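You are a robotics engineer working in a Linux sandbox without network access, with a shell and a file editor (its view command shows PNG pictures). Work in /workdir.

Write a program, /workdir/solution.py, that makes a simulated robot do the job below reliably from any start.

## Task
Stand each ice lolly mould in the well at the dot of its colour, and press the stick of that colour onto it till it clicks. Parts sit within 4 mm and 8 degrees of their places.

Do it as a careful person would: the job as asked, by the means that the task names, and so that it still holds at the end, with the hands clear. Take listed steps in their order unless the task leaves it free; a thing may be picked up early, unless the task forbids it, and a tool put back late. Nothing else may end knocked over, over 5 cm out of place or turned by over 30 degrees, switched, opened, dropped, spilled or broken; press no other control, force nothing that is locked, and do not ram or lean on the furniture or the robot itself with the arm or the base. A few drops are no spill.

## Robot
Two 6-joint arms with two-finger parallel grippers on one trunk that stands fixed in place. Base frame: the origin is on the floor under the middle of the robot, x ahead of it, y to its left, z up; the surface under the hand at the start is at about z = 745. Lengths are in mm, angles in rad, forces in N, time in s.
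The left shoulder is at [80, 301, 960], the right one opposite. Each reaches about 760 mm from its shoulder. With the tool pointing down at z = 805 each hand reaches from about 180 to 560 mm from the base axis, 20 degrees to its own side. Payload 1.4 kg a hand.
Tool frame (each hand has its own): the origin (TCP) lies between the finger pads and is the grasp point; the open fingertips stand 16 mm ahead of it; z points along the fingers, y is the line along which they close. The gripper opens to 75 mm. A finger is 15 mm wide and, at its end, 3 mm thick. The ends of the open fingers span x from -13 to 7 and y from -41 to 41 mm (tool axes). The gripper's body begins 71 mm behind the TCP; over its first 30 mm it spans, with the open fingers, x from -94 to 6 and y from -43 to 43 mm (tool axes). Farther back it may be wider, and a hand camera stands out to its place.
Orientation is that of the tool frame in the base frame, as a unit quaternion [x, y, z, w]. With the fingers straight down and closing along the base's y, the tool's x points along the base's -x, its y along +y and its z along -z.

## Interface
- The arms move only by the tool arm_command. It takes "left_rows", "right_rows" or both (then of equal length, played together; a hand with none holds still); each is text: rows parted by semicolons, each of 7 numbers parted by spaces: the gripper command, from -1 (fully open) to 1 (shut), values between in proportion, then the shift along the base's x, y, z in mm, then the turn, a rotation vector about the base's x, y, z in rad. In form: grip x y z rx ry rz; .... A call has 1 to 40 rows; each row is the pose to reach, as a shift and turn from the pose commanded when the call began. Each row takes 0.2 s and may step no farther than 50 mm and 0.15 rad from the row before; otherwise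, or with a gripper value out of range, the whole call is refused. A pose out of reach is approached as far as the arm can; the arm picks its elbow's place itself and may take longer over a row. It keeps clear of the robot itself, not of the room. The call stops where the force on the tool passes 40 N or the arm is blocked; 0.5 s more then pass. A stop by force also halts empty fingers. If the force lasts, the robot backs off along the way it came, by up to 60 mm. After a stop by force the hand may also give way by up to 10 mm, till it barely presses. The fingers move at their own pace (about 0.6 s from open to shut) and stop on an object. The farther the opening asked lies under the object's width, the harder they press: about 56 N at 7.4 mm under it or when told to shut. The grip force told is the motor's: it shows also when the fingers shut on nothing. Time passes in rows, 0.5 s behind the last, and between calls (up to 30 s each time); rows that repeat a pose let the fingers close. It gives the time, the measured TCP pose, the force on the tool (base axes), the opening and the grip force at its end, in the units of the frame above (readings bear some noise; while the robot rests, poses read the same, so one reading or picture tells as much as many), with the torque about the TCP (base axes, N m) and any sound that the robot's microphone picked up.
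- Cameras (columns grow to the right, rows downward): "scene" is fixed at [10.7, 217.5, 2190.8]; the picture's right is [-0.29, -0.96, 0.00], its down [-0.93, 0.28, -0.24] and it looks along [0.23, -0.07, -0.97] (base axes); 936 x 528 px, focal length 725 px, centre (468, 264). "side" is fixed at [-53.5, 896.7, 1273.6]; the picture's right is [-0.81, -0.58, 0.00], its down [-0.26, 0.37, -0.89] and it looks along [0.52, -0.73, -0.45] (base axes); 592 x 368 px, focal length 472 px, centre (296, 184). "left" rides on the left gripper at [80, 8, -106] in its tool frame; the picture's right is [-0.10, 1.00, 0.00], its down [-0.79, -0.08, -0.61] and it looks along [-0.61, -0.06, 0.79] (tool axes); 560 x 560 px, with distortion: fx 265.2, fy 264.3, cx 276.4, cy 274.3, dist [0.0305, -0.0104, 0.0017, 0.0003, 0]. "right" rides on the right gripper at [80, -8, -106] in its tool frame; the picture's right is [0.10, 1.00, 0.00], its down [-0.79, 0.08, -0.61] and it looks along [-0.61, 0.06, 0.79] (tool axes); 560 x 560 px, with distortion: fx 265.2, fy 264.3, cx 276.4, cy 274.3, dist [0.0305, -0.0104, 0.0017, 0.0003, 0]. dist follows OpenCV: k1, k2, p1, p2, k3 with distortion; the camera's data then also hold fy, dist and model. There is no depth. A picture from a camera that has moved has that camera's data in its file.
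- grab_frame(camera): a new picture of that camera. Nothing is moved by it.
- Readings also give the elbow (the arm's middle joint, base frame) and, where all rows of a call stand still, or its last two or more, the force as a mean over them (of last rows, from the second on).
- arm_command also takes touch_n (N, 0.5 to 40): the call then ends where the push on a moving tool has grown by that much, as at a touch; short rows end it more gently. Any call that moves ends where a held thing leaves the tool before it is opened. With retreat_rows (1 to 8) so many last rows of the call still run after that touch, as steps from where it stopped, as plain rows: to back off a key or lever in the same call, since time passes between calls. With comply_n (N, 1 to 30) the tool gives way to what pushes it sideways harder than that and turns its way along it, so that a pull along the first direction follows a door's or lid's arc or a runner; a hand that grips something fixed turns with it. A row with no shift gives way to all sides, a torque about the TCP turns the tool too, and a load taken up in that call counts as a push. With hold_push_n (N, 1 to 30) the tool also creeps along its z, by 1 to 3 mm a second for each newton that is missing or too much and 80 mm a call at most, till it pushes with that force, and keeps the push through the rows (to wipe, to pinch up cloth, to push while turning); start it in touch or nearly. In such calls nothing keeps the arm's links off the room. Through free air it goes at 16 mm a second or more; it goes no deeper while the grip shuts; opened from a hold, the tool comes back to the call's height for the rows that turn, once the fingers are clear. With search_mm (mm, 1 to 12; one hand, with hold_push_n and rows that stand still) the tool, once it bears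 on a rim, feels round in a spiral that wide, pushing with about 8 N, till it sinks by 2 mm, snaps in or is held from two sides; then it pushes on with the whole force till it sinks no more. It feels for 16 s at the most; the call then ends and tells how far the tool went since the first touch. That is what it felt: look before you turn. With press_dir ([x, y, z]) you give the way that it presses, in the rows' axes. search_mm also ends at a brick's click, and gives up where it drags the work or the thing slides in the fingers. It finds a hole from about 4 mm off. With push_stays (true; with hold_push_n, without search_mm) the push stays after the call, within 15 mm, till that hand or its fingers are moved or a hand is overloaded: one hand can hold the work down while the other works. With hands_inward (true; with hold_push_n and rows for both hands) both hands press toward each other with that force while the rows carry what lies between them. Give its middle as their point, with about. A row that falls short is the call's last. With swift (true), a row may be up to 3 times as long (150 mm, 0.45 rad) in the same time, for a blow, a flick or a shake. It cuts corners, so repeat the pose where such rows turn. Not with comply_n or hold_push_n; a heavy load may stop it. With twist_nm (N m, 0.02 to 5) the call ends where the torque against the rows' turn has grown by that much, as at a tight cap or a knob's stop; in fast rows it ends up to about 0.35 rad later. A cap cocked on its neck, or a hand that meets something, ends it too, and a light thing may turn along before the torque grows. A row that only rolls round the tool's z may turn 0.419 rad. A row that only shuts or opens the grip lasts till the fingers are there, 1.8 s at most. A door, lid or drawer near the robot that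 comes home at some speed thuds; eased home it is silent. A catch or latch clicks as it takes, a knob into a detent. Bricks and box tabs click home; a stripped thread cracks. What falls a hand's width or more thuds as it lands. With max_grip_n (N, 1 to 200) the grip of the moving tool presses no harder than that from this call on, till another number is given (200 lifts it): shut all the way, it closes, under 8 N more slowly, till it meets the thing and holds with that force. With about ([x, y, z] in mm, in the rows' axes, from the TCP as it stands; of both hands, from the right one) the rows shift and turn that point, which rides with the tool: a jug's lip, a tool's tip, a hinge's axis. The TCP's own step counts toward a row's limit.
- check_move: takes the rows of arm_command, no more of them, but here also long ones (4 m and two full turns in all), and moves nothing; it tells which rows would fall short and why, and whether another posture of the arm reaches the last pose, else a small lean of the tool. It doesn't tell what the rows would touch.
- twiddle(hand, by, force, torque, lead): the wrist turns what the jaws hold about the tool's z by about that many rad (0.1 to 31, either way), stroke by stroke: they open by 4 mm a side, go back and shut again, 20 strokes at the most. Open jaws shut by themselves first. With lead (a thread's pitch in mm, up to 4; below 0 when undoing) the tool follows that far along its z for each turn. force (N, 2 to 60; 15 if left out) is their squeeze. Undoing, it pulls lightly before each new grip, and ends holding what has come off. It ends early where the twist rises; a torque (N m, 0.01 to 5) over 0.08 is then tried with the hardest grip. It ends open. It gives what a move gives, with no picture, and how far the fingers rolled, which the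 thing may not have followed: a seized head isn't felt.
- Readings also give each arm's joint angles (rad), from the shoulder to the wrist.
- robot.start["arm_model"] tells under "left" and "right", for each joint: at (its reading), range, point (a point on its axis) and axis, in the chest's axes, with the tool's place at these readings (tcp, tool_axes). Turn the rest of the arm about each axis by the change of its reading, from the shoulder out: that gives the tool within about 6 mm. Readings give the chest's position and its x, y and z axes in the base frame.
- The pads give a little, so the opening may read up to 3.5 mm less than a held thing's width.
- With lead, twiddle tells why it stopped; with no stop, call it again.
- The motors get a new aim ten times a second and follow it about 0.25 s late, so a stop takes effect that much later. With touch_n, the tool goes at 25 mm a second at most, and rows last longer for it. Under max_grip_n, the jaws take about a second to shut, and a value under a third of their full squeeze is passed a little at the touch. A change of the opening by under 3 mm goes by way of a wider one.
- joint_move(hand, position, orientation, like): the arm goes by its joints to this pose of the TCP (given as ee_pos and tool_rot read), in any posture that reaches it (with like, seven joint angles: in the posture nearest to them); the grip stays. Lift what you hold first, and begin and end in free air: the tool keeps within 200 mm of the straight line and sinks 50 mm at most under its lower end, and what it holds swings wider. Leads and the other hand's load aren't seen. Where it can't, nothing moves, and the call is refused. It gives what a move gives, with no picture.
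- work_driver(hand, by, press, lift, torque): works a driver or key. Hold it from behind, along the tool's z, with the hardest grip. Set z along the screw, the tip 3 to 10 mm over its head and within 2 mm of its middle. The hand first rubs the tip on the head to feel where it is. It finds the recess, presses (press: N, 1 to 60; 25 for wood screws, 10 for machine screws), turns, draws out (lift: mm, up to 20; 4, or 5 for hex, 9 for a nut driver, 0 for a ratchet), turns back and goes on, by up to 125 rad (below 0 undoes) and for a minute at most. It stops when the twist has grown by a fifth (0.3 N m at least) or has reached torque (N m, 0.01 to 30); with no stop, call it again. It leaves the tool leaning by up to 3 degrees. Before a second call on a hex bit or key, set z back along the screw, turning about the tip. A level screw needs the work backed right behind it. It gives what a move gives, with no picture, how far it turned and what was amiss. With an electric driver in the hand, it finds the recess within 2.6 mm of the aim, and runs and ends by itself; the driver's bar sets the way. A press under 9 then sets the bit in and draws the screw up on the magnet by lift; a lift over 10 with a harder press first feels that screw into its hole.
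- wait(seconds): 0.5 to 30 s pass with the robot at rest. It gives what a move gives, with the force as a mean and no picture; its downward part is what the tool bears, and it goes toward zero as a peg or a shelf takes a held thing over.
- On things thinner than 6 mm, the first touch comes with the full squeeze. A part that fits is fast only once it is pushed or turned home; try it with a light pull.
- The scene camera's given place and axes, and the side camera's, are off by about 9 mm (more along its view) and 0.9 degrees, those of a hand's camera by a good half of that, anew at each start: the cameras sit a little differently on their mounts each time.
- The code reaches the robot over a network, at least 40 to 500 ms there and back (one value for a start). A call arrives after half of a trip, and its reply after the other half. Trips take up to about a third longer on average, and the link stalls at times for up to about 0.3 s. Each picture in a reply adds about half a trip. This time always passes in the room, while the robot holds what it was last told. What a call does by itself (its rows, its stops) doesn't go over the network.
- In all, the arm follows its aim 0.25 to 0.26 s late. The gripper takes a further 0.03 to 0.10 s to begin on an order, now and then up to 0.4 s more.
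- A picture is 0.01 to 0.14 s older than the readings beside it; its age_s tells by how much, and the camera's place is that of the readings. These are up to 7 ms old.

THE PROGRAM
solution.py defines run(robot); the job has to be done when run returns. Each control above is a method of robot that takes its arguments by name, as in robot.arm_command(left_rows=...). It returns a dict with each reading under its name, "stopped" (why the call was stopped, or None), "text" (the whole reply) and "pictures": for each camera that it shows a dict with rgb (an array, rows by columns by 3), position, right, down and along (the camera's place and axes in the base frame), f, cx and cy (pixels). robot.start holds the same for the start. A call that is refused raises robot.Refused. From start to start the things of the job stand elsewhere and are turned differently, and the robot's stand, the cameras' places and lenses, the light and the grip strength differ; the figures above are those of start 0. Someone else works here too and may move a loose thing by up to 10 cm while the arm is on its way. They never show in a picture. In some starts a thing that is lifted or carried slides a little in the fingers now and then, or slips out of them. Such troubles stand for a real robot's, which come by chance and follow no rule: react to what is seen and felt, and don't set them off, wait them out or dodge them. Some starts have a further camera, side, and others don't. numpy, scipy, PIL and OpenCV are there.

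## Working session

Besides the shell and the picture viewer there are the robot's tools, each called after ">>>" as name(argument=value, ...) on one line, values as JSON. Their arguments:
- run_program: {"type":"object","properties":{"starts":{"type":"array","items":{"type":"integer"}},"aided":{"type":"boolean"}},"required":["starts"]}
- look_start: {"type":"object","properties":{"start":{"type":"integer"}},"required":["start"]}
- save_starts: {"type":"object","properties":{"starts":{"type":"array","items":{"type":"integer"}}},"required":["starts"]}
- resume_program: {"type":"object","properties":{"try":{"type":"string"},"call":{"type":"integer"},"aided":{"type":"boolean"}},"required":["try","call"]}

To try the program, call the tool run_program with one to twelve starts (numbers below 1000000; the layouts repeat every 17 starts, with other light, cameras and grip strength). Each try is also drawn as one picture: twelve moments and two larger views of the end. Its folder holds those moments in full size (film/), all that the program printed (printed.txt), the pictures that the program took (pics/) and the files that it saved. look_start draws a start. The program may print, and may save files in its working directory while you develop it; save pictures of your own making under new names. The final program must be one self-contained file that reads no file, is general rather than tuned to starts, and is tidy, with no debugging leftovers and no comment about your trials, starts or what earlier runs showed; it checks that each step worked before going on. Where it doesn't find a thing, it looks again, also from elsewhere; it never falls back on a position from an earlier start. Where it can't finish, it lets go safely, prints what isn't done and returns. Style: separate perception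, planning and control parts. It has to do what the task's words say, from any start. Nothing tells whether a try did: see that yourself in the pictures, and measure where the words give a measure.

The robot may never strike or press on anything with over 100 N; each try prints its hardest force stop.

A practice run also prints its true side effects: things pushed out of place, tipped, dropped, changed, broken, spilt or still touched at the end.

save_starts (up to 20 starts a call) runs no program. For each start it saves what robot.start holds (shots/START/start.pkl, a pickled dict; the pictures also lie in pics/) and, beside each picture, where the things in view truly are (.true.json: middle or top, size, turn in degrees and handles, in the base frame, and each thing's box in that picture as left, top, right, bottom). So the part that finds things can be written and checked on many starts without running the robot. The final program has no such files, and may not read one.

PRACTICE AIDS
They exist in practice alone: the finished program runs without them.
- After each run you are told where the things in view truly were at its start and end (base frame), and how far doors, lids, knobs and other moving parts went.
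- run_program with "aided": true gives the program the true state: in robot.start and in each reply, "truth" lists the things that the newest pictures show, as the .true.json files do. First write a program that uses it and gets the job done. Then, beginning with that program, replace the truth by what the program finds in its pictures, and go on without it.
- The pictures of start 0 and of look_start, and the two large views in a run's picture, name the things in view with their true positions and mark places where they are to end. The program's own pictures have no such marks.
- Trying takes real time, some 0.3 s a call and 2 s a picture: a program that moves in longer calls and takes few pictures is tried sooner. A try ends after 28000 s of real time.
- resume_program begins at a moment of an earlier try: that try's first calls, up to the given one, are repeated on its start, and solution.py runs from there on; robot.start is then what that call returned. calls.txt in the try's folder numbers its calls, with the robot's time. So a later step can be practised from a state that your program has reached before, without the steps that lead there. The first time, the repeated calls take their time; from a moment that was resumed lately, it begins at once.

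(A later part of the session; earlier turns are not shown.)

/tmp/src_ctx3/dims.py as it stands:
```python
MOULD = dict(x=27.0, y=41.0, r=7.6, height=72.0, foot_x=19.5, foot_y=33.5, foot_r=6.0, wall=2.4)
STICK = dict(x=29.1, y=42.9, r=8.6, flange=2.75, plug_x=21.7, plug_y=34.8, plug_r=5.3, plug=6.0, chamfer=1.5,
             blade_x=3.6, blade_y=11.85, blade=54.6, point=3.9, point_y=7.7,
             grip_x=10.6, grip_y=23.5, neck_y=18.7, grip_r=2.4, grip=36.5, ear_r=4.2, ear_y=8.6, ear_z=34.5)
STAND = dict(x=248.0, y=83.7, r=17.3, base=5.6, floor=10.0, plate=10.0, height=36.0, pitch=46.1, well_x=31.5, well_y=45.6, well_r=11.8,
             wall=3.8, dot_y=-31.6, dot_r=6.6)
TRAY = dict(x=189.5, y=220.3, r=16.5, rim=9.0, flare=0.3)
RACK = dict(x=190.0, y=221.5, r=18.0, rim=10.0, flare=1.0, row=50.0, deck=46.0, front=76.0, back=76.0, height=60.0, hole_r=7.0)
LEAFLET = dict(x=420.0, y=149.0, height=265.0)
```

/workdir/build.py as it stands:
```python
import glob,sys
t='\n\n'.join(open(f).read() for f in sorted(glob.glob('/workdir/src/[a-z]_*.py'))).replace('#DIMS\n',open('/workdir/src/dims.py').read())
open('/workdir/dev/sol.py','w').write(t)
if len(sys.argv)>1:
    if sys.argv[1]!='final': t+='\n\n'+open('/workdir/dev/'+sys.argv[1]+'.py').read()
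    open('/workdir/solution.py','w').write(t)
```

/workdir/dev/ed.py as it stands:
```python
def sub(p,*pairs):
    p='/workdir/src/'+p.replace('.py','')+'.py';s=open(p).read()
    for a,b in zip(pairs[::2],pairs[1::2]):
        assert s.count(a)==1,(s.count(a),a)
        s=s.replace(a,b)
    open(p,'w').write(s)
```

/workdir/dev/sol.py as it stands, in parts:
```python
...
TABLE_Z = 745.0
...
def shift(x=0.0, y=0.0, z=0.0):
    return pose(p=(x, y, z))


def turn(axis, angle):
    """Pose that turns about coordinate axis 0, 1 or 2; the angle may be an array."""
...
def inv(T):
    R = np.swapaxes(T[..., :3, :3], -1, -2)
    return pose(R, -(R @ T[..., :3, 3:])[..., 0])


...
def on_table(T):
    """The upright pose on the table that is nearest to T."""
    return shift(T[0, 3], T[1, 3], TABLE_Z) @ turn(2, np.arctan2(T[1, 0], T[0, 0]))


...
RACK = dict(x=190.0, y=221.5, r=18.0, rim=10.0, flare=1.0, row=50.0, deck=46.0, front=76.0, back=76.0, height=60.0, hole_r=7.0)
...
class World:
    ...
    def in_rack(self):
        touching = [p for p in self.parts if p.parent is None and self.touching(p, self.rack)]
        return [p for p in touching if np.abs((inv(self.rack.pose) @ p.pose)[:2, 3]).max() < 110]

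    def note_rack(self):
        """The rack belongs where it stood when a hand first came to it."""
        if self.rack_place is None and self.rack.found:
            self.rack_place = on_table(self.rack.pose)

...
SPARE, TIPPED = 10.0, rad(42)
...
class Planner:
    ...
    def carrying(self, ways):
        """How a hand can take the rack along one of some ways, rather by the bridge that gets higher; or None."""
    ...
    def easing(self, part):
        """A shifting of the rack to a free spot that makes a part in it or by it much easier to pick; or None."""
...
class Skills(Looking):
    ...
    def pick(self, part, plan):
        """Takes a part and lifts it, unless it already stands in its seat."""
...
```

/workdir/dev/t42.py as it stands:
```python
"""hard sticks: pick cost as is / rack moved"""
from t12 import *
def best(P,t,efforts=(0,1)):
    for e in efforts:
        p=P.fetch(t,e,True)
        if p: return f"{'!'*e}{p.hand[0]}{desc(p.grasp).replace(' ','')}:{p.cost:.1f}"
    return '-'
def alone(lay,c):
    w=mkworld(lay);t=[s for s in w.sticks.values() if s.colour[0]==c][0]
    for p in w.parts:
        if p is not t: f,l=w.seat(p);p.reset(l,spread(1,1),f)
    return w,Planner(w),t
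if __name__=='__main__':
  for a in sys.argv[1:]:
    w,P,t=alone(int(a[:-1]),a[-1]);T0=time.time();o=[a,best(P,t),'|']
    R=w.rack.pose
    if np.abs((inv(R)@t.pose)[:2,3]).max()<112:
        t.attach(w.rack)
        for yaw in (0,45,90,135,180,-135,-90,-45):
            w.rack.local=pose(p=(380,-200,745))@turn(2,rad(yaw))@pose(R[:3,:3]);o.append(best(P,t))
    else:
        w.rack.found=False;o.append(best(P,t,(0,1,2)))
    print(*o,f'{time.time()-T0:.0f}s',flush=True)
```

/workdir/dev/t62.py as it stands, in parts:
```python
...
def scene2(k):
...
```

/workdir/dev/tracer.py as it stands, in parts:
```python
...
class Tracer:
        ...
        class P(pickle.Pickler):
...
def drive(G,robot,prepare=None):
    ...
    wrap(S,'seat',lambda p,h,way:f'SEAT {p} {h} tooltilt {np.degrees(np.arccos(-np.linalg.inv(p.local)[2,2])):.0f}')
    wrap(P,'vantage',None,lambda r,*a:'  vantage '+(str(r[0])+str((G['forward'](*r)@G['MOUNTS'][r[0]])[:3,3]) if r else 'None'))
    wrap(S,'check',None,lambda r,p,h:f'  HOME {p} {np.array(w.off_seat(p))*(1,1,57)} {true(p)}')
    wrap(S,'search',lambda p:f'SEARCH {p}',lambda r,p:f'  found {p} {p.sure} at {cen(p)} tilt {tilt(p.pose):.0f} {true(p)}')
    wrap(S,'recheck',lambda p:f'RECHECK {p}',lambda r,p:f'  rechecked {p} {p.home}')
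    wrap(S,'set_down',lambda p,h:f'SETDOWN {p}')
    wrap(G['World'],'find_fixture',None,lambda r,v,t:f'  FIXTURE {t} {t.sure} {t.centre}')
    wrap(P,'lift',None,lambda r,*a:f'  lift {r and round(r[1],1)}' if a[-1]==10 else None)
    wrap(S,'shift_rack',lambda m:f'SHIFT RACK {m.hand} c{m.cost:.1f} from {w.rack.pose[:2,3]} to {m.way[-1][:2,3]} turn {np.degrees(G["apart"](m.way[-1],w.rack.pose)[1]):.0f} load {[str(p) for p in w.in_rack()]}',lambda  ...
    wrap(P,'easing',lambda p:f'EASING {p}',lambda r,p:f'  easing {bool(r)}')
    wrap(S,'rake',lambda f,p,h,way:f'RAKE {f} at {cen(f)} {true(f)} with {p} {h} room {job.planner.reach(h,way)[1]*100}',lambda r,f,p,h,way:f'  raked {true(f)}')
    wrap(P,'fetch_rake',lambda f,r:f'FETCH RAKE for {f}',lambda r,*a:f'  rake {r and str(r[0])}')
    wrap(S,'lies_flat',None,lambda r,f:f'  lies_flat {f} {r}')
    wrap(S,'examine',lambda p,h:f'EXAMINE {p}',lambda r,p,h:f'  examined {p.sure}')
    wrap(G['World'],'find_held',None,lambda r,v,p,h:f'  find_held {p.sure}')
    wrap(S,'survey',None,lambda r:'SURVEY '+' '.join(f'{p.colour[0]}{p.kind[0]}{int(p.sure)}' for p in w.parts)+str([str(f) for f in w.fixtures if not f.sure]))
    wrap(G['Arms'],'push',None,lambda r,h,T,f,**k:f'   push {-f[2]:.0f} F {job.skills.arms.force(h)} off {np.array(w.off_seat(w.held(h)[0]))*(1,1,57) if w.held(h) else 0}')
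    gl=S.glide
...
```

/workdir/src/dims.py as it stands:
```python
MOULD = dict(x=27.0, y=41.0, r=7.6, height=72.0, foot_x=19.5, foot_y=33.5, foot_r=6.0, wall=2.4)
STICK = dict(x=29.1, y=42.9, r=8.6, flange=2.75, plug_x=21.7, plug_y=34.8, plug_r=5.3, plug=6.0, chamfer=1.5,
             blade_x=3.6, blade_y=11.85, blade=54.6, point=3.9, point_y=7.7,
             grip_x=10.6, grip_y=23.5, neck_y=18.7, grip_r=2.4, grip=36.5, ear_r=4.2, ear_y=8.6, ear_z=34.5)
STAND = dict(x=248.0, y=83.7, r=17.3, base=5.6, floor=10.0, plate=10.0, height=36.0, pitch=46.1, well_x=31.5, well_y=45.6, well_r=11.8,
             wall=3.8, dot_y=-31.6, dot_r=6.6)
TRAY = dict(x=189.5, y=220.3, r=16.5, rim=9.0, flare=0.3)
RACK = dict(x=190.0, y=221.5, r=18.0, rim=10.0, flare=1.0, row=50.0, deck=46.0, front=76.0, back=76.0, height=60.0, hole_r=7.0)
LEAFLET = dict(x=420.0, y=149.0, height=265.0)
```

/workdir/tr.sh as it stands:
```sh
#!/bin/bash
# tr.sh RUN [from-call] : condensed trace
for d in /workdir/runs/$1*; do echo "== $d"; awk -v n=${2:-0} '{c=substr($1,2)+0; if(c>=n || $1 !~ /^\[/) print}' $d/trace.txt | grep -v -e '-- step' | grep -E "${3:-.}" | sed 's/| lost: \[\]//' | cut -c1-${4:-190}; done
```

```bash
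cd /workdir/dev && export OMP_NUM_THREADS=1 OPENBLAS_NUM_THREADS=1 && cat > /tmp/e5.py <<'E'
import sys;sys.path.insert(0,'/workdir/dev')
from ed import sub
sub('g_planner','''        """How a hand can tip the rack up on one end and back, so that a part slides out from under a bridge; or None."""
        start = on_table(self.world.rack.pose)
        off_bridge = abs(abs((inv(start) @ part.pose)[1, 3]) - RACK["row"])
        if part not in self.world.in_rack() or off_bridge > RACK["deck"] / 2 + 8:
            return None
        angles = TIPPED * (1 - np.abs(np.linspace(-1, 1, 11)))
        return self.carrying([start @ shift(y=end * RACK["y"] / 2) @ turn(0, -end * angles) @ shift(y=-end * RACK["y"] / 2) for end in (-1, 1)])
''','''        """How a hand can tip the rack up on one end and back, so that a part in it slides clear of the bridges; or None."""
        start, angles = on_table(self.world.rack.pose), TIPPED * (1 - np.abs(np.linspace(-1, 1, 11)))
        ends = [end for end in (-1, 1) if end * (inv(start) @ part.pose)[1, 3] < RACK["row"] + RACK["deck"] / 2]
        return self.carrying([start @ shift(y=end * RACK["y"] / 2) @ turn(0, -end * angles) @ shift(y=-end * RACK["y"] / 2) for end in ends])
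''','''    def easing(self, part):
        """A shifting of the rack to a free spot that makes a part in it or by it much easier to pick; or None."""
''','''    def easing(self, part, tipping_cost):
        """A shifting of the rack that makes a part in it or by it much easier to pick; or None.

        The rack goes to a free spot, or it is tipped, after which the pick is taken to cost as much as given.
        """
''','''        spots = np.array(list(itertools.product((350, 390), range(-440, 200, 40), [TABLE_Z])), float)
''','''        tipping = self.tipping(part) if part in load and limit > tipping_cost else None
        limit = tipping_cost if tipping else limit
        spots = np.array(list(itertools.product((350, 390), range(-440, 200, 40), [TABLE_Z])), float)
''','''            if best:
                break
        return best
''','''            if best:
                break
        return best or tipping
''')
sub('j_job','''and self.eased[self.part] <= self.tries[self.part]:
            tipping = (pick is None or pick.cost > 13) and self.planner.tipping(self.part)
            if shifting := tipping or self.planner.easing(self.part):
                self.eased[self.part] = self.tries[self.part] + 4
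''','''and 4 * self.eased[self.part] <= self.tries[self.part]:
            if shifting := self.planner.easing(self.part, 4 + 3 * self.eased[self.part]):
                self.eased[self.part] += 1
''')
E
python3 /tmp/e5.py; cd ..; python3 build.py; cd dev; sed -i "s/wrap(P,'easing',lambda p:f'EASING {p}',lambda r,p:/wrap(P,'easing',lambda p,*a:f'EASING {p}',lambda r,p,*a:/" tracer.py; sed -i "s/SHIFT RACK {m.hand}/SHIFT RACK tilt{np.degrees(np.arccos(m.way[:,2,2].min().clip(-1,1))):.0f} {m.hand}/" tracer.py; cat > t67.py <<'E'
from t42 import *
from t60 import plan
from t62 import scene2
for a in sys.argv[1:]:
    if a[-1].isdigit(): w,P,t,s=scene2(int(a))
    else: w,P,t=alone(int(a[:-1]),a[-1]);s=a
    T0=time.time();o=[s,best(P,t)];w.note_rack();m=P.easing(t,4)
    if m and m.way[:,2,2].min()<0.9: o.append('TIP')
    elif m:
        M=m.way[-1]@inv(w.rack.pose);o.append(f'ease {np.degrees(np.arctan2(M[1,0],M[0,0])):.0f}')
        for x in [w.rack]+w.in_rack(): x.local=M@x.local
        o.append(best(P,t))
    print(' | '.join(o),f'{time.time()-T0:.0f}s',flush=True)
E
(timeout 570 python3 t67.py 1r 2y 3o 5b 6y 6g 6b 7g 7b 8b 9g 11r 0 1 2 3 4 > /tmp/a.txt 2>&1 &  timeout 570 python3 t67.py 11b 12y 13b 14o 14b 15b 16r 16o 16b 5 6 7 8 11 16 19 > /tmp/b.txt 2>&1; wait); cat /tmp/a.txt /tmp/b.txt
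```

```text
1r | rh1m2:2.1 8s
2y | rh0m13:2.0 3s
3o | rh5m8:2.9 4s
5b | rh1m15:4.9 | ease 0 | rh1m1:1.9 16s
6y | rh6m9:3.9 4s
6g | lh2m10:2.9 5s
6b | lh4m30:5.5 | ease 0 | rh5m0:1.6 10s
7g | lh1m7:3.3 5s
7b | lh2m35:6.0 | ease 0 | lh1m11:3.0 27s
8b | - | ease 0 | rh5m2:1.7 10s
9g | lh6m15:4.1 56s
11r | rh4m19:4.5 43s
0 lay2 at 6,-46 yaw -17 tilt 112 roll90 | - | TIP 30s
1 lay2 at 20,-48 yaw -13 tilt 106 roll0 | rh6m8:8.5 | TIP 30s
2 lay2 at 9,-46 yaw -171 tilt 76 roll0 | !rh6m15:7.5 | TIP 36s
3 lay2 at 18,-52 yaw -14 tilt 76 roll0 | rh6m9:8.3 | TIP 30s
4 lay12 at -7,51 yaw -6 tilt 76 roll0 | - | TIP 46s
11b | lh2m4:3.5 51s
12y | - | TIP 45s
13b | !lh6m4:7.2 | TIP 120s
14o | rh2m15:4.3 42s
14b | rh7m13:4.6 | ease 0 | lh5m7:1.4 5s
15b | !lh2m3:4.8 | ease -140 | rh2m3:5.1 65s
16r | lh1m5:2.9 4s
16o | rh1m22:8.2 | ease -0 | rh1m5:2.8 16s
16b | lh1m25:7.4 | ease -0 | rh1m2:2.3 7s
5 lay11 at -7,47 yaw 169 tilt 106 roll0 | - | TIP 37s
6 lay7 at -8,45 yaw 4 tilt 106 roll0 | !lh6m16:8.6 | TIP 43s
7 lay16 at 17,48 yaw 8 tilt 73 roll90 | - | TIP 31s
8 lay12 at 22,49 yaw -170 tilt 73 roll90 | - | TIP 37s
11 lay2 at 27,56 yaw 167 tilt 76 roll0 | - | TIP 37s
```

```bash
cd /workdir/dev && export OMP_NUM_THREADS=1 OPENBLAS_NUM_THREADS=1 && (timeout 575 python3 t12.py 0 1 2 3 4 5 6 7 > /tmp/a.txt 2>&1 &  timeout 575 python3 t12.py 9 10 11 13 14 16 8 12 15 > /tmp/b.txt 2>&1; wait); cat /tmp/a.txt /tmp/b.txt
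```

```text
0 rs:r h5 m10 c7 H4 S0 | os:l h0 m8 c3 S2 | ys:r h4 m1 c6 H4 S0 | gs:r h5 m1 c6 H4 S1 | bs:l h0 m7 c2 S1 37s
1 rs:l h1 m1 c10 S7 | os:r h5 m13 c7 H4 S0 | ys:r h5 m7 c6 H4 S1 | gs:r h5 m4 c7 H5 S1 | bs:l h0 m1 c3 S3 26s
2 rs:r h2 m1 c11 H5 S1 | os:r h5 m8 c7 L[323.  -4.] r h5 m1 c7 H5 S1 | ys:r h0 m11 c11 H11 H6 S3 | gs:l h5 m2 c7 H5 S1 | bs:r h0 m1 c1 S1 33s
3 rs:l h1 m7 c4 S3 | os:r h5 m7 c10 H7 S2 | ys:r h5 m0 c6 H5 S1 | gs:r h5 m5 c6 L[323. 116.] r h5 m0 c6 H4 S0 | bs:r h5 m3 c6 H4 S0 34s
4 rs:r h0 m1 c1 S1 | os:r h6 m31 c18 H5 S1 | ys:r h5 m1 c6 H5 S1 | gs:r h4 m18 c8 H4 S0 | bs:l h0 m20 c6 S3 33s
5 rs:l h0 m7 c2 S1 | os:r h5 m2 c6 H4 S0 | ys:l h0 m11 c4 S3 | gs:r h4 m5 c7 H5 S1 | bs:r h1 m11 c14 L[374. 127.] l h0 m16 c5 S2 38s
6 rs:r h5 m1 c6 H4 S0 | os:l h0 m13 c5 S3 | ys:r h4 m30 c12 H5 S1 | gs:r h4 m22 c10 H5 S1 | bs:l h4 m32 c16 H14 H8 S4 26s
7 rs:r h5 m0 c5 H4 S0 | os:r h4 m17 c7 H4 S0 | ys:r h5 m2 c8 H4 S1 | gs:l h1 m2 c12 H9 H5 S1 | bs:r h4 m22 c12 H7 S2 29s
9 rm:l h0 m38 c7 S1 | rs:l h0 m5 c2 S1 | os:r h5 m5 c7 H8 S3 | ys:r h5 m1 c6 H4 S0 | gs:r h4 m32 c12 H5 S0 | bs:r h5 m3 c7 H4 S1 32s
10 rs:r h5 m4 c6 H4 S0 | os:l h0 m21 c6 S3 | ys:r h5 m1 c6 H4 S1 | gs:r h5 m1 c6 H5 S1 | bs:r h0 m1 c3 S3 30s
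11 rs:r h4 m11 c9 H5 S0 | os:l h0 m14 c5 S3 | ys:r h5 m0 c6 H4 S0 | gs:r h5 m3 c6 H4 S0 | bs:l h2 m5 c12 H9 H5 S0 28s
13 rs:l h0 m2 c2 S2 | os:l h0 m11 c4 S3 | ys:r h5 m0 c6 H4 S1 | gs:r h5 m3 c6 H4 S0 | bs:l h6 m6 c16 H9 S4 46s
14 rs:l h0 m4 c1 S0 | os:r h2 m12 c14 H4 S0 | ys:r h5 m2 c6 H4 S0 | gs:r h5 m1 c6 H5 S1 | bs:r h5 m21 c13 H5 S1 29s
16 aside green stick l h5 m1 c1 L[325. 115.]  | rs:l h1 m1 c12 H8 H4 S0 | os:r h1 m21 c17 L[254.   7.] l h0 m29 c5 S0 | ys:r h5 m0 c6 H4 S0 | gs:r h5 m1 c6 H4 S0 | bs:l h1 m20 c16 H8 H4 S1 35s
8 rs:r h5 m1 c6 H5 S1 | os:r h5 m7 c8 H5 S1 | ys:r h5 m0 c6 H5 S1 | gs:r h4 m6 c8 H6 S1 | bs!:r h4 m39 c17 H6 S2 26s
12 rs:r h4 m12 c8 H5 S0 | os:l h0 m17 c5 S3 | gs:l h0 m2 c2 S1 | bs:l h0 m14 c3 S2 | ys!!:r h5 m13 c15 H4 S0 44s
15 aside green stick r h4 m2 c1 L[324.  74.]  | rs:l h0 m9 c2 S0 | ys:l h0 m4 c2 S1 | gs:r h4 m0 c6 H4 S1 | bs!:l h6 m7 c18 H9 H5 S1 | os!!:NONE 60s
```

```bash
cd /workdir && python3 build.py w_job && python3 dev/unused.py 2>&1 | tail -5
```

```text
STAND []
TRAY []
RACK []
LEAFLET []
long lines 0 149
```

>>> run_program(starts=[63,64,66,59,57,55,58], aided=true)

```text
start 63: the program ran to its end; ended at 874 s after 398 calls; force stops 0; side effects: none; picture: runs/032_start63/film.png
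truly, at the start (base frame, mm): white lolly stand middle [520.0, 176.0, 763.0], turned -90.0 degrees; red lolly mould middle [709.0, 518.0, 781.0], turned -17.0 degrees; orange lolly mould middle [436.0, 503.0, 785.0], turned -16.0 degrees; yellow lolly mould middle [545.0, 396.0, 785.0], turned -22.0 degrees; green lolly mould middle [475.0, 392.0, 785.0], turned 27.0 degrees; blue lolly mould middle [432.0, 439.0, 785.0], turned -77.0 degrees; red lolly stick middle [484.0, -16.0, 770.0], turned 111.0 degrees; orange lolly stick middle [560.0, -120.0, 802.0], turned -88.0 degrees; yellow lolly stick middle [496.0, -110.0, 766.0], turned 121.0 degrees; green lolly stick middle [361.0, 233.0, 763.0], turned 165.0 degrees; blue lolly stick middle [558.0, -71.0, 802.0], turned -88.0 degrees; teal tray middle [480.0, 452.0, 751.0], turned -74.0 degrees; grey tray middle [509.0, -97.0, 775.0], turned -88.0 degrees
truly, at the end (base frame, mm): white lolly stand middle [520.0, 176.0, 763.0], turned -90.0 degrees; red lolly mould middle [520.0, 268.0, 791.0], turned -90.0 degrees; orange lolly mould middle [520.0, 221.0, 791.0], turned -89.0 degrees; yellow lolly mould middle [521.0, 176.0, 791.0], turned -89.0 degrees; green lolly mould middle [521.0, 130.0, 791.0], turned 91.0 degrees; blue lolly mould middle [521.0, 83.0, 791.0], turned -89.0 degrees; red lolly stick middle [520.0, 268.0, 818.0], turned 89.0 degrees; orange lolly stick middle [520.0, 221.0, 818.0], turned -89.0 degrees; yellow lolly stick middle [521.0, 176.0, 819.0], turned 91.0 degrees; green lolly stick middle [521.0, 130.0, 818.0], turned -89.0 degrees; blue lolly stick middle [521.0, 83.0, 818.0], turned -89.0 degrees; teal tray middle [480.0, 452.0, 751.0], turned -74.0 degrees
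All five moulds stand in their wells, with their sticks clicked on.

start 64: the program ran to its end; ended at 901 s after 393 calls; force stops 0; side effects: none; picture: runs/032_start64/film.png
truly, at the start (base frame, mm): white lolly stand middle [486.0, 138.0, 763.0], turned -152.0 degrees; red lolly mould middle [489.0, 392.0, 785.0], turned -112.0 degrees; orange lolly mould middle [463.0, 501.0, 785.0], turned -53.0 degrees; yellow lolly mould middle [588.0, 298.0, 781.0], turned -64.0 degrees; green lolly mould middle [471.0, 282.0, 781.0], turned -102.0 degrees; blue lolly mould middle [452.0, 448.0, 785.0], turned -96.0 degrees; red lolly stick middle [461.0, -75.0, 802.0], turned -90.0 degrees; orange lolly stick middle [561.0, -100.0, 802.0], turned -90.0 degrees; yellow lolly stick middle [409.0, -86.0, 766.0], turned -166.0 degrees; green lolly stick middle [426.0, -18.0, 766.0], turned 107.0 degrees; blue lolly stick middle [518.0, -39.0, 766.0], turned -14.0 degrees; teal tray middle [502.0, 445.0, 751.0], turned -93.0 degrees; grey tray middle [511.0, -75.0, 775.0], turned -90.0 degrees
truly, at the end (base frame, mm): white lolly stand middle [486.0, 138.0, 763.0], turned -152.0 degrees; red lolly mould middle [567.0, 181.0, 791.0], turned -152.0 degrees; orange lolly mould middle [527.0, 159.0, 791.0], turned -152.0 degrees; yellow lolly mould middle [487.0, 138.0, 791.0], turned -151.0 degrees; green lolly mould middle [446.0, 116.0, 791.0], turned -150.0 degrees; blue lolly mould middle [406.0, 94.0, 791.0], turned -152.0 degrees; red lolly stick middle [568.0, 181.0, 818.0], turned -151.0 degrees; orange lolly stick middle [527.0, 159.0, 819.0], turned -153.0 degrees; yellow lolly stick middle [487.0, 138.0, 819.0], turned 30.0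 degrees; green lolly stick middle [446.0, 116.0, 818.0], turned -149.0 degrees; blue lolly stick middle [406.0, 94.0, 818.0], turned -149.0 degrees; teal tray middle [502.0, 445.0, 751.0], turned -93.0 degrees
All five moulds stand in their wells, with their sticks clicked on.

start 66: the program ran to its end; ended at 1319 s after 489 calls; force stops 0; side effects: none; picture: runs/032_start66/film.png
truly, at the start (base frame, mm): white lolly stand middle [515.0, 185.0, 763.0], turned -82.0 degrees; red lolly mould middle [552.0, 508.0, 785.0], turned -145.0 degrees; orange lolly mould middle [306.0, 480.0, 781.0], turned -89.0 degrees; yellow lolly mould middle [561.0, 406.0, 785.0], turned -88.0 degrees; green lolly mould middle [477.0, 424.0, 785.0], turned -172.0 degrees; blue lolly mould middle [477.0, 592.0, 781.0], turned 69.0 degrees; red lolly stick middle [461.0, -75.0, 802.0], turned -90.0 degrees; orange lolly stick middle [786.0, -64.0, 762.0], turned 3.0 degrees; yellow lolly stick middle [434.0, -153.0, 802.0], turned 58.0 degrees; green lolly stick middle [480.0, 136.0, 779.0], turned -30.0 degrees; blue lolly stick middle [532.0, -17.0, 766.0], turned -7.0 degrees; grey tray middle [511.0, -75.0, 775.0], turned -90.0 degrees; teal tray middle [511.0, 435.0, 751.0], turned -90.0 degrees
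truly, at the end (base frame, mm): white lolly stand middle [515.0, 185.0, 763.0], turned -82.0 degrees; red lolly mould middle [502.0, 275.0, 791.0], turned -81.0 degrees; orange lolly mould middle [509.0, 230.0, 791.0], turned -81.0 degrees; yellow lolly mould middle [515.0, 185.0, 791.0], turned -81.0 degrees; green lolly mould middle [522.0, 139.0, 791.0], turned 99.0 degrees; blue lolly mould middle [528.0, 94.0, 791.0], turned 100.0 degrees; red lolly stick middle [503.0, 276.0, 818.0], turned -81.0 degrees; orange lolly stick middle [509.0, 230.0, 819.0], turned 99.0 degrees; yellow lolly stick middle [514.0, 185.0, 819.0], turned 99.0 degrees; green lolly stick middle [522.0, 139.0, 818.0], turned -80.0 degrees; blue lolly stick middle [528.0, 94.0, 818.0], turned -81.0 degrees; teal tray middle [511.0, 435.0, 751.0], turned -90.0 degrees
All five moulds stand in their wells, with their sticks clicked on.

start 59: the program ran to its end; ended at 873 s after 446 calls; force stops 0; side effects: none; picture: runs/032_start59/film.png
truly, at the start (base frame, mm): white lolly stand middle [558.0, 174.0, 763.0], turned -93.0 degrees; red lolly mould middle [649.0, 409.0, 785.0], turned -84.0 degrees; orange lolly mould middle [511.0, 493.0, 785.0], turned -97.0 degrees; yellow lolly mould middle [574.0, 372.0, 785.0], turned 134.0 degrees; green lolly mould middle [471.0, 288.0, 781.0], turned 3.0 degrees; blue lolly mould middle [472.0, 414.0, 785.0], turned 55.0 degrees; red lolly stick middle [363.0, -162.0, 762.0], turned 160.0 degrees; orange lolly stick middle [645.0, -153.0, 764.0], turned -148.0 degrees; yellow lolly stick middle [403.0, -281.0, 762.0], turned 31.0 degrees; green lolly stick middle [467.0, -15.0, 768.0], turned 155.0 degrees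; blue lolly stick middle [638.0, -60.0, 766.0], turned -42.0 degrees; teal tray middle [561.0, 435.0, 751.0], turned -90.0 degrees
truly, at the end (base frame, mm): white lolly stand middle [558.0, 174.0, 763.0], turned -93.0 degrees; red lolly mould middle [564.0, 266.0, 791.0], turned -93.0 degrees; orange lolly mould middle [561.0, 220.0, 791.0], turned -91.0 degrees; yellow lolly mould middle [558.0, 174.0, 791.0], turned 87.0 degrees; green lolly mould middle [556.0, 128.0, 791.0], turned 90.0 degrees; blue lolly mould middle [554.0, 82.0, 791.0], turned 87.0 degrees; red lolly stick middle [564.0, 266.0, 819.0], turned 88.0 degrees; orange lolly stick middle [562.0, 220.0, 818.0], turned 89.0 degrees; yellow lolly stick middle [559.0, 174.0, 818.0], turned -92.0 degrees; green lolly stick middle [556.0, 128.0, 818.0], turned -90.0 degrees; blue lolly stick middle [554.0, 82.0, 818.0], turned -92.0 degrees
All five moulds stand in their wells, with their sticks clicked on.

start 57: the program ran to its end; ended at 1132 s after 461 calls; force stops 0; side effects: none; picture: runs/032_start57/film.png
truly, at the start (base frame, mm): white lolly stand middle [506.0, 244.0, 763.0], turned -44.0 degrees; red lolly mould middle [553.0, 552.0, 785.0], turned -76.0 degrees; orange lolly mould middle [472.0, 694.0, 781.0], turned -151.0 degrees; yellow lolly mould middle [540.0, 412.0, 785.0], turned 21.0 degrees; green lolly mould middle [441.0, 427.0, 785.0], turned -45.0 degrees; blue lolly mould middle [461.0, 485.0, 785.0], turned -93.0 degrees; red lolly stick middle [423.0, -27.0, 766.0], turned -140.0 degrees; orange lolly stick middle [560.0, -110.0, 802.0], turned 24.0 degrees; yellow lolly stick middle [491.0, -106.0, 770.0], turned -118.0 degrees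; green lolly stick middle [427.0, 52.0, 764.0], turned 40.0 degrees; blue lolly stick middle [589.0, 19.0, 766.0], turned 30.0 degrees; teal tray middle [511.0, 485.0, 751.0], turned -90.0 degrees; grey tray middle [511.0, -25.0, 775.0], turned -90.0 degrees
truly, at the end (base frame, mm): white lolly stand middle [506.0, 244.0, 763.0], turned -44.0 degrees; red lolly mould middle [440.0, 308.0, 791.0], turned -42.0 degrees; orange lolly mould middle [473.0, 276.0, 791.0], turned -43.0 degrees; yellow lolly mould middle [506.0, 244.0, 791.0], turned 138.0 degrees; green lolly mould middle [540.0, 212.0, 791.0], turned -43.0 degrees; blue lolly mould middle [572.0, 180.0, 791.0], turned -42.0 degrees; red lolly stick middle [440.0, 308.0, 819.0], turned 139.0 degrees; orange lolly stick middle [473.0, 276.0, 819.0], turned 137.0 degrees; yellow lolly stick middle [506.0, 244.0, 818.0], turned -42.0 degrees; green lolly stick middle [540.0, 212.0, 818.0], turned -43.0 degrees; blue lolly stick middle [572.0, 180.0, 819.0], turned -44.0 degrees; teal tray middle [511.0, 485.0, 751.0], turned -90.0 degrees
All five moulds stand in their wells, with their sticks clicked on.

start 55: the program ran to its end; ended at 868 s after 434 calls; force stops 0; side effects: none; picture: runs/032_start55/film.png
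truly, at the start (base frame, mm): white lolly stand middle [487.0, 71.0, 763.0], turned 97.0 degrees; red lolly mould middle [561.0, 364.0, 785.0], turned -86.0 degrees; orange lolly mould middle [426.0, 449.0, 781.0], turned -9.0 degrees; yellow lolly mould middle [545.0, 259.0, 785.0], turned -85.0 degrees; green lolly mould middle [464.0, 228.0, 781.0], turned 91.0 degrees; blue lolly mould middle [357.0, 342.0, 781.0], turned 91.0 degrees; red lolly stick middle [461.0, -175.0, 802.0], turned -90.0 degrees; orange lolly stick middle [789.0, -245.0, 762.0], turned -19.0 degrees; yellow lolly stick middle [333.0, -374.0, 762.0], turned -140.0 degrees; green lolly stick middle [420.0, -98.0, 768.0], turned -155.0 degrees; blue lolly stick middle [561.0, -150.0, 802.0], turned -90.0 degrees; teal tray middle [511.0, 335.0, 751.0], turned -90.0 degrees; grey tray middle [511.0, -175.0, 775.0], turned -90.0 degrees
truly, at the end (base frame, mm): white lolly stand middle [487.0, 71.0, 763.0], turned 97.0 degrees; red lolly mould middle [499.0, -20.0, 791.0], turned -83.0 degrees; orange lolly mould middle [493.0, 26.0, 791.0], turned -83.0 degrees; yellow lolly mould middle [488.0, 71.0, 791.0], turned -84.0 degrees; green lolly mould middle [482.0, 117.0, 791.0], turned 97.0 degrees; blue lolly mould middle [476.0, 162.0, 791.0], turned 98.0 degrees; red lolly stick middle [499.0, -20.0, 819.0], turned -82.0 degrees; orange lolly stick middle [494.0, 26.0, 818.0], turned -82.0 degrees; yellow lolly stick middle [488.0, 71.0, 818.0], turned -84.0 degrees; green lolly stick middle [482.0, 117.0, 818.0], turned 98.0 degrees; blue lolly stick middle [477.0, 162.0, 819.0], turned 98.0 degrees
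All five moulds stand in their wells, with their sticks clicked on.

start 58: the program ran to its end; ended at 1432 s after 786 calls; force stops 0; side effects: none; picture: runs/032_start58/film.png
truly, at the start (base frame, mm): white lolly stand middle [484.0, 258.0, 763.0], turned -35.0 degrees; red lolly mould middle [562.0, 581.0, 785.0], turned -126.0 degrees; orange lolly mould middle [487.0, 586.0, 785.0], turned -166.0 degrees; yellow lolly mould middle [561.0, 506.0, 785.0], turned -88.0 degrees; green lolly mould middle [461.0, 478.0, 785.0], turned -81.0 degrees; blue lolly mould middle [360.0, 609.0, 781.0], turned -164.0 degrees; red lolly stick middle [372.0, 86.0, 762.0], turned -85.0 degrees; orange lolly stick middle [718.0, -156.0, 762.0], turned -70.0 degrees; yellow lolly stick middle [508.0, -99.0, 758.0], turned -105.0 degrees; green lolly stick middle [426.0, 84.0, 764.0], turned -86.0 degrees; blue lolly stick middle [601.0, 105.0, 769.0], turned 107.0 degrees; teal tray middle [511.0, 535.0, 751.0], turned -90.0 degrees
truly, at the end (base frame, mm): white lolly stand middle [483.0, 258.0, 763.0], turned -34.0 degrees; red lolly mould middle [407.0, 309.0, 791.0], turned -33.0 degrees; orange lolly mould middle [445.0, 284.0, 791.0], turned 147.0 degrees; yellow lolly mould middle [483.0, 259.0, 791.0], turned -32.0 degrees; green lolly mould middle [521.0, 233.0, 791.0], turned -33.0 degrees; blue lolly mould middle [290.0, 198.0, 781.0], turned 75.0 degrees; red lolly stick middle [407.0, 310.0, 819.0], turned 148.0 degrees; orange lolly stick middle [445.0, 284.0, 819.0], turned -33.0 degrees; yellow lolly stick middle [483.0, 259.0, 819.0], turned -32.0 degrees; green lolly stick middle [521.0, 232.0, 819.0], turned 148.0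 degrees; blue lolly stick middle [601.0, 105.0, 769.0], turned 107.0 degrees; teal tray middle [511.0, 535.0, 751.0], turned -90.0 degrees
Trouble: the blue mould doesn't go into its well
Trouble: the blue mould doesn't go into its well
Trouble: the blue mould doesn't go into its well
Trouble: the blue mould doesn't go into its well
Trouble: the blue mould doesn't go into its well
Trouble: the blue mould doesn't go into its well
Trouble: the blue mould doesn't go into its well
Trouble: the blue mould doesn't go into its well
Trouble: the blue mould doesn't go into its well
Trouble: the blue mould doesn't go into its well
Trouble: the blue mould doesn't go into its well
Not done: blue mould, blue stick
```

```bash
cd /workdir; ./tr.sh 032_start58 0 'PICK|TROUBLE|HOME|SEARCH|found|RAKE|SHIFT|EASING|END|HANDOVER|LAY|SEAT' 200 | head -70
```

```text
== /workdir/runs/032_start58
[22 t51 r121] SEARCH blue mould
[29 t90 r158]   found blue mould True at [357. 611. 782.] tilt 1 true [360.0, 609.0, 781.0] tilt 0
[29 t90 r165] PICK red mould left h0 ah6 mis-14/0 sp26 c1.7 total 1.9 least 1.5 tooltilt 24 at [561. 582. 785.] tilt 1 true [562.0, 581.0, 785.0] tilt 0
[37 t110 r192] SEAT red mould left tooltilt 21
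[56 t143 r250]   HOME red mould [0.8 0.2 1. ] true [408.0, 310.0, 791.0] tilt 0
[56 t143 r253] PICK orange mould left h0 ah7 mis4/2 sp17 c1.1 total 1.1 least 1.5 tooltilt 9 at [485. 588. 786.] tilt 2 true [487.0, 586.0, 785.0] tilt 0
[66 t169 r275] SEAT orange mould left tooltilt 9
[83 t200 r320]   HOME orange mould [0.4 0.  1.8] true [446.0, 284.0, 791.0] tilt 0
[83 t200 r323] PICK yellow mould left h0 ah8 mis-2/-5 sp19 c1.3 total 1.4 least 1.5 tooltilt 20 at [560. 509. 785.] tilt 1 true [561.0, 507.0, 785.0] tilt 0
[93 t225 r347] SEAT yellow mould left tooltilt 23
[108 t251 r390]   HOME yellow mould [ 0.6 -0.2  2.2] true [484.0, 258.0, 791.0] tilt 0
[108 t251 r393] PICK green mould left h0 ah7 mis-1/0 sp15 c0.9 total 1.0 least 1.5 tooltilt 14 at [458. 478. 785.] tilt 1 true [461.0, 478.0, 785.0] tilt 0
[118 t277 r417] SEAT green mould left tooltilt 13
[132 t302 r456]   HOME green mould [0.6 0.2 1.2] true [522.0, 232.0, 791.0] tilt 0
[132 t302 r458] PICK blue mould left h0 ah6 mis2/0 sp16 c1.7 total 1.7 least 1.5 tooltilt 8 at [357. 610. 781.] tilt 1 true [360.0, 609.0, 781.0] tilt 0
[143 t330 r486] SEAT blue mould left tooltilt 7
[184 t391 r595] TROUBLE the blue mould doesn't go into its well
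[184 t391 r595] SEAT blue mould left tooltilt 12
[220 t445 r687] TROUBLE the blue mould doesn't go into its well
[220 t445 r687] SEAT blue mould left tooltilt 13
[266 t513 r781] TROUBLE the blue mould doesn't go into its well
[266 t513 r781] SEAT blue mould left tooltilt 11
[286 t551 r830] TROUBLE the blue mould doesn't go into its well
[286 t551 r830] SEAT blue mould left tooltilt 10
[300 t584 r874] TROUBLE the blue mould doesn't go into its well
[300 t584 r874] SEAT blue mould left tooltilt 10
[335 t639 r964] TROUBLE the blue mould doesn't go into its well
[335 t639 r964] SEAT blue mould left tooltilt 13
[375 t696 r1056] TROUBLE the blue mould doesn't go into its well
[375 t696 r1056] SEAT blue mould left tooltilt 12
[421 t760 r1153] TROUBLE the blue mould doesn't go into its well
[421 t760 r1153] SEAT blue mould left tooltilt 11
[465 t820 r1241] TROUBLE the blue mould doesn't go into its well
[465 t820 r1241] SEAT blue mould left tooltilt 13
[508 t883 r1346] TROUBLE the blue mould doesn't go into its well
[508 t883 r1346] SEAT blue mould left tooltilt 12
[550 t946 r1456] TROUBLE the blue mould doesn't go into its well
[550 t946 r1456] LAY blue mould at [290. 200. 746.]
[559 t969 r1491] PICK red stick right h5 ah3 mis0/0 sp14 c5.4 total 5.4 least 1.5 tooltilt 18 at [368.  85. 761.] tilt 106 true [372.0, 86.0, 762.0] tilt 106
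[574 t1001 r1524] HANDOVER red stick from right h0 ah7 mis-0/0 sp20 c0.4 cost 3.9
[587 t1027 r1561] SEAT red stick left tooltilt 3
[608 t1064 r1620]   HOME red stick [0.4 0.4 0.9] true [407.0, 310.0, 819.0] tilt 0
[608 t1064 r1621] PICK orange stick right h4 ah8 mis21/1 sp20 c7.4 total 7.4 least 1.5 tooltilt 63 at [ 716. -159.  759.] tilt 106 true [718.0, -156.0, 762.0] tilt 106
[621 t1088 r1645] HANDOVER orange stick from right h0 ah7 mis0/-0 sp20 c0.5 cost 4.1
[634 t1116 r1679] SEAT orange stick left tooltilt 8
[655 t1154 r1742]   HOME orange stick [0.3 0.4 0.9] true [445.0, 284.0, 819.0] tilt 0
[655 t1154 r1746] EASING yellow stick
[655 t1154 r1747] PICK yellow stick right h5 ah12 mis-0/-2 sp11 c10.4 total 11.0 least 1.5 tooltilt 19 at [ 505. -102.  755.] tilt 78 true [508.0, -99.0, 758.0] tilt 79
[672 t1188 r1781] HANDOVER yellow stick from right h0 ah6 mis-0/-0 sp20 c0.8 cost 4.1
[685 t1217 r1815] SEAT yellow stick left tooltilt 15
[706 t1254 r1871]   HOME yellow stick [0.1 0.5 0.1] true [483.0, 259.0, 819.0] tilt 1
[706 t1254 r1874] EASING green stick
[706 t1254 r1876] PICK green stick left h1 ah12 mis-4/-2 sp19 c11.8 total 12.3 least 1.5 tooltilt 21 at [421.  82. 763.] tilt 91 true [426.0, 84.0, 764.0] tilt 91
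[724 t1300 r1922] HANDOVER green stick from left h4 ah4 mis0/-0 sp20 c0.5 cost 8.8
[740 t1334 r1964] HANDOVER green stick from right h0 ah4 mis-0/0 sp20 c1.2 cost 4.9
[752 t1360 r1997] SEAT green stick left tooltilt 6
[776 t1404 r2069]   HOME green stick [0.1 0.3 0.2] true [521.0, 232.0, 819.0] tilt 1
[786 t1432 r2096] END cpu 141 rss 448 ['blue mould', 'blue stick']
```

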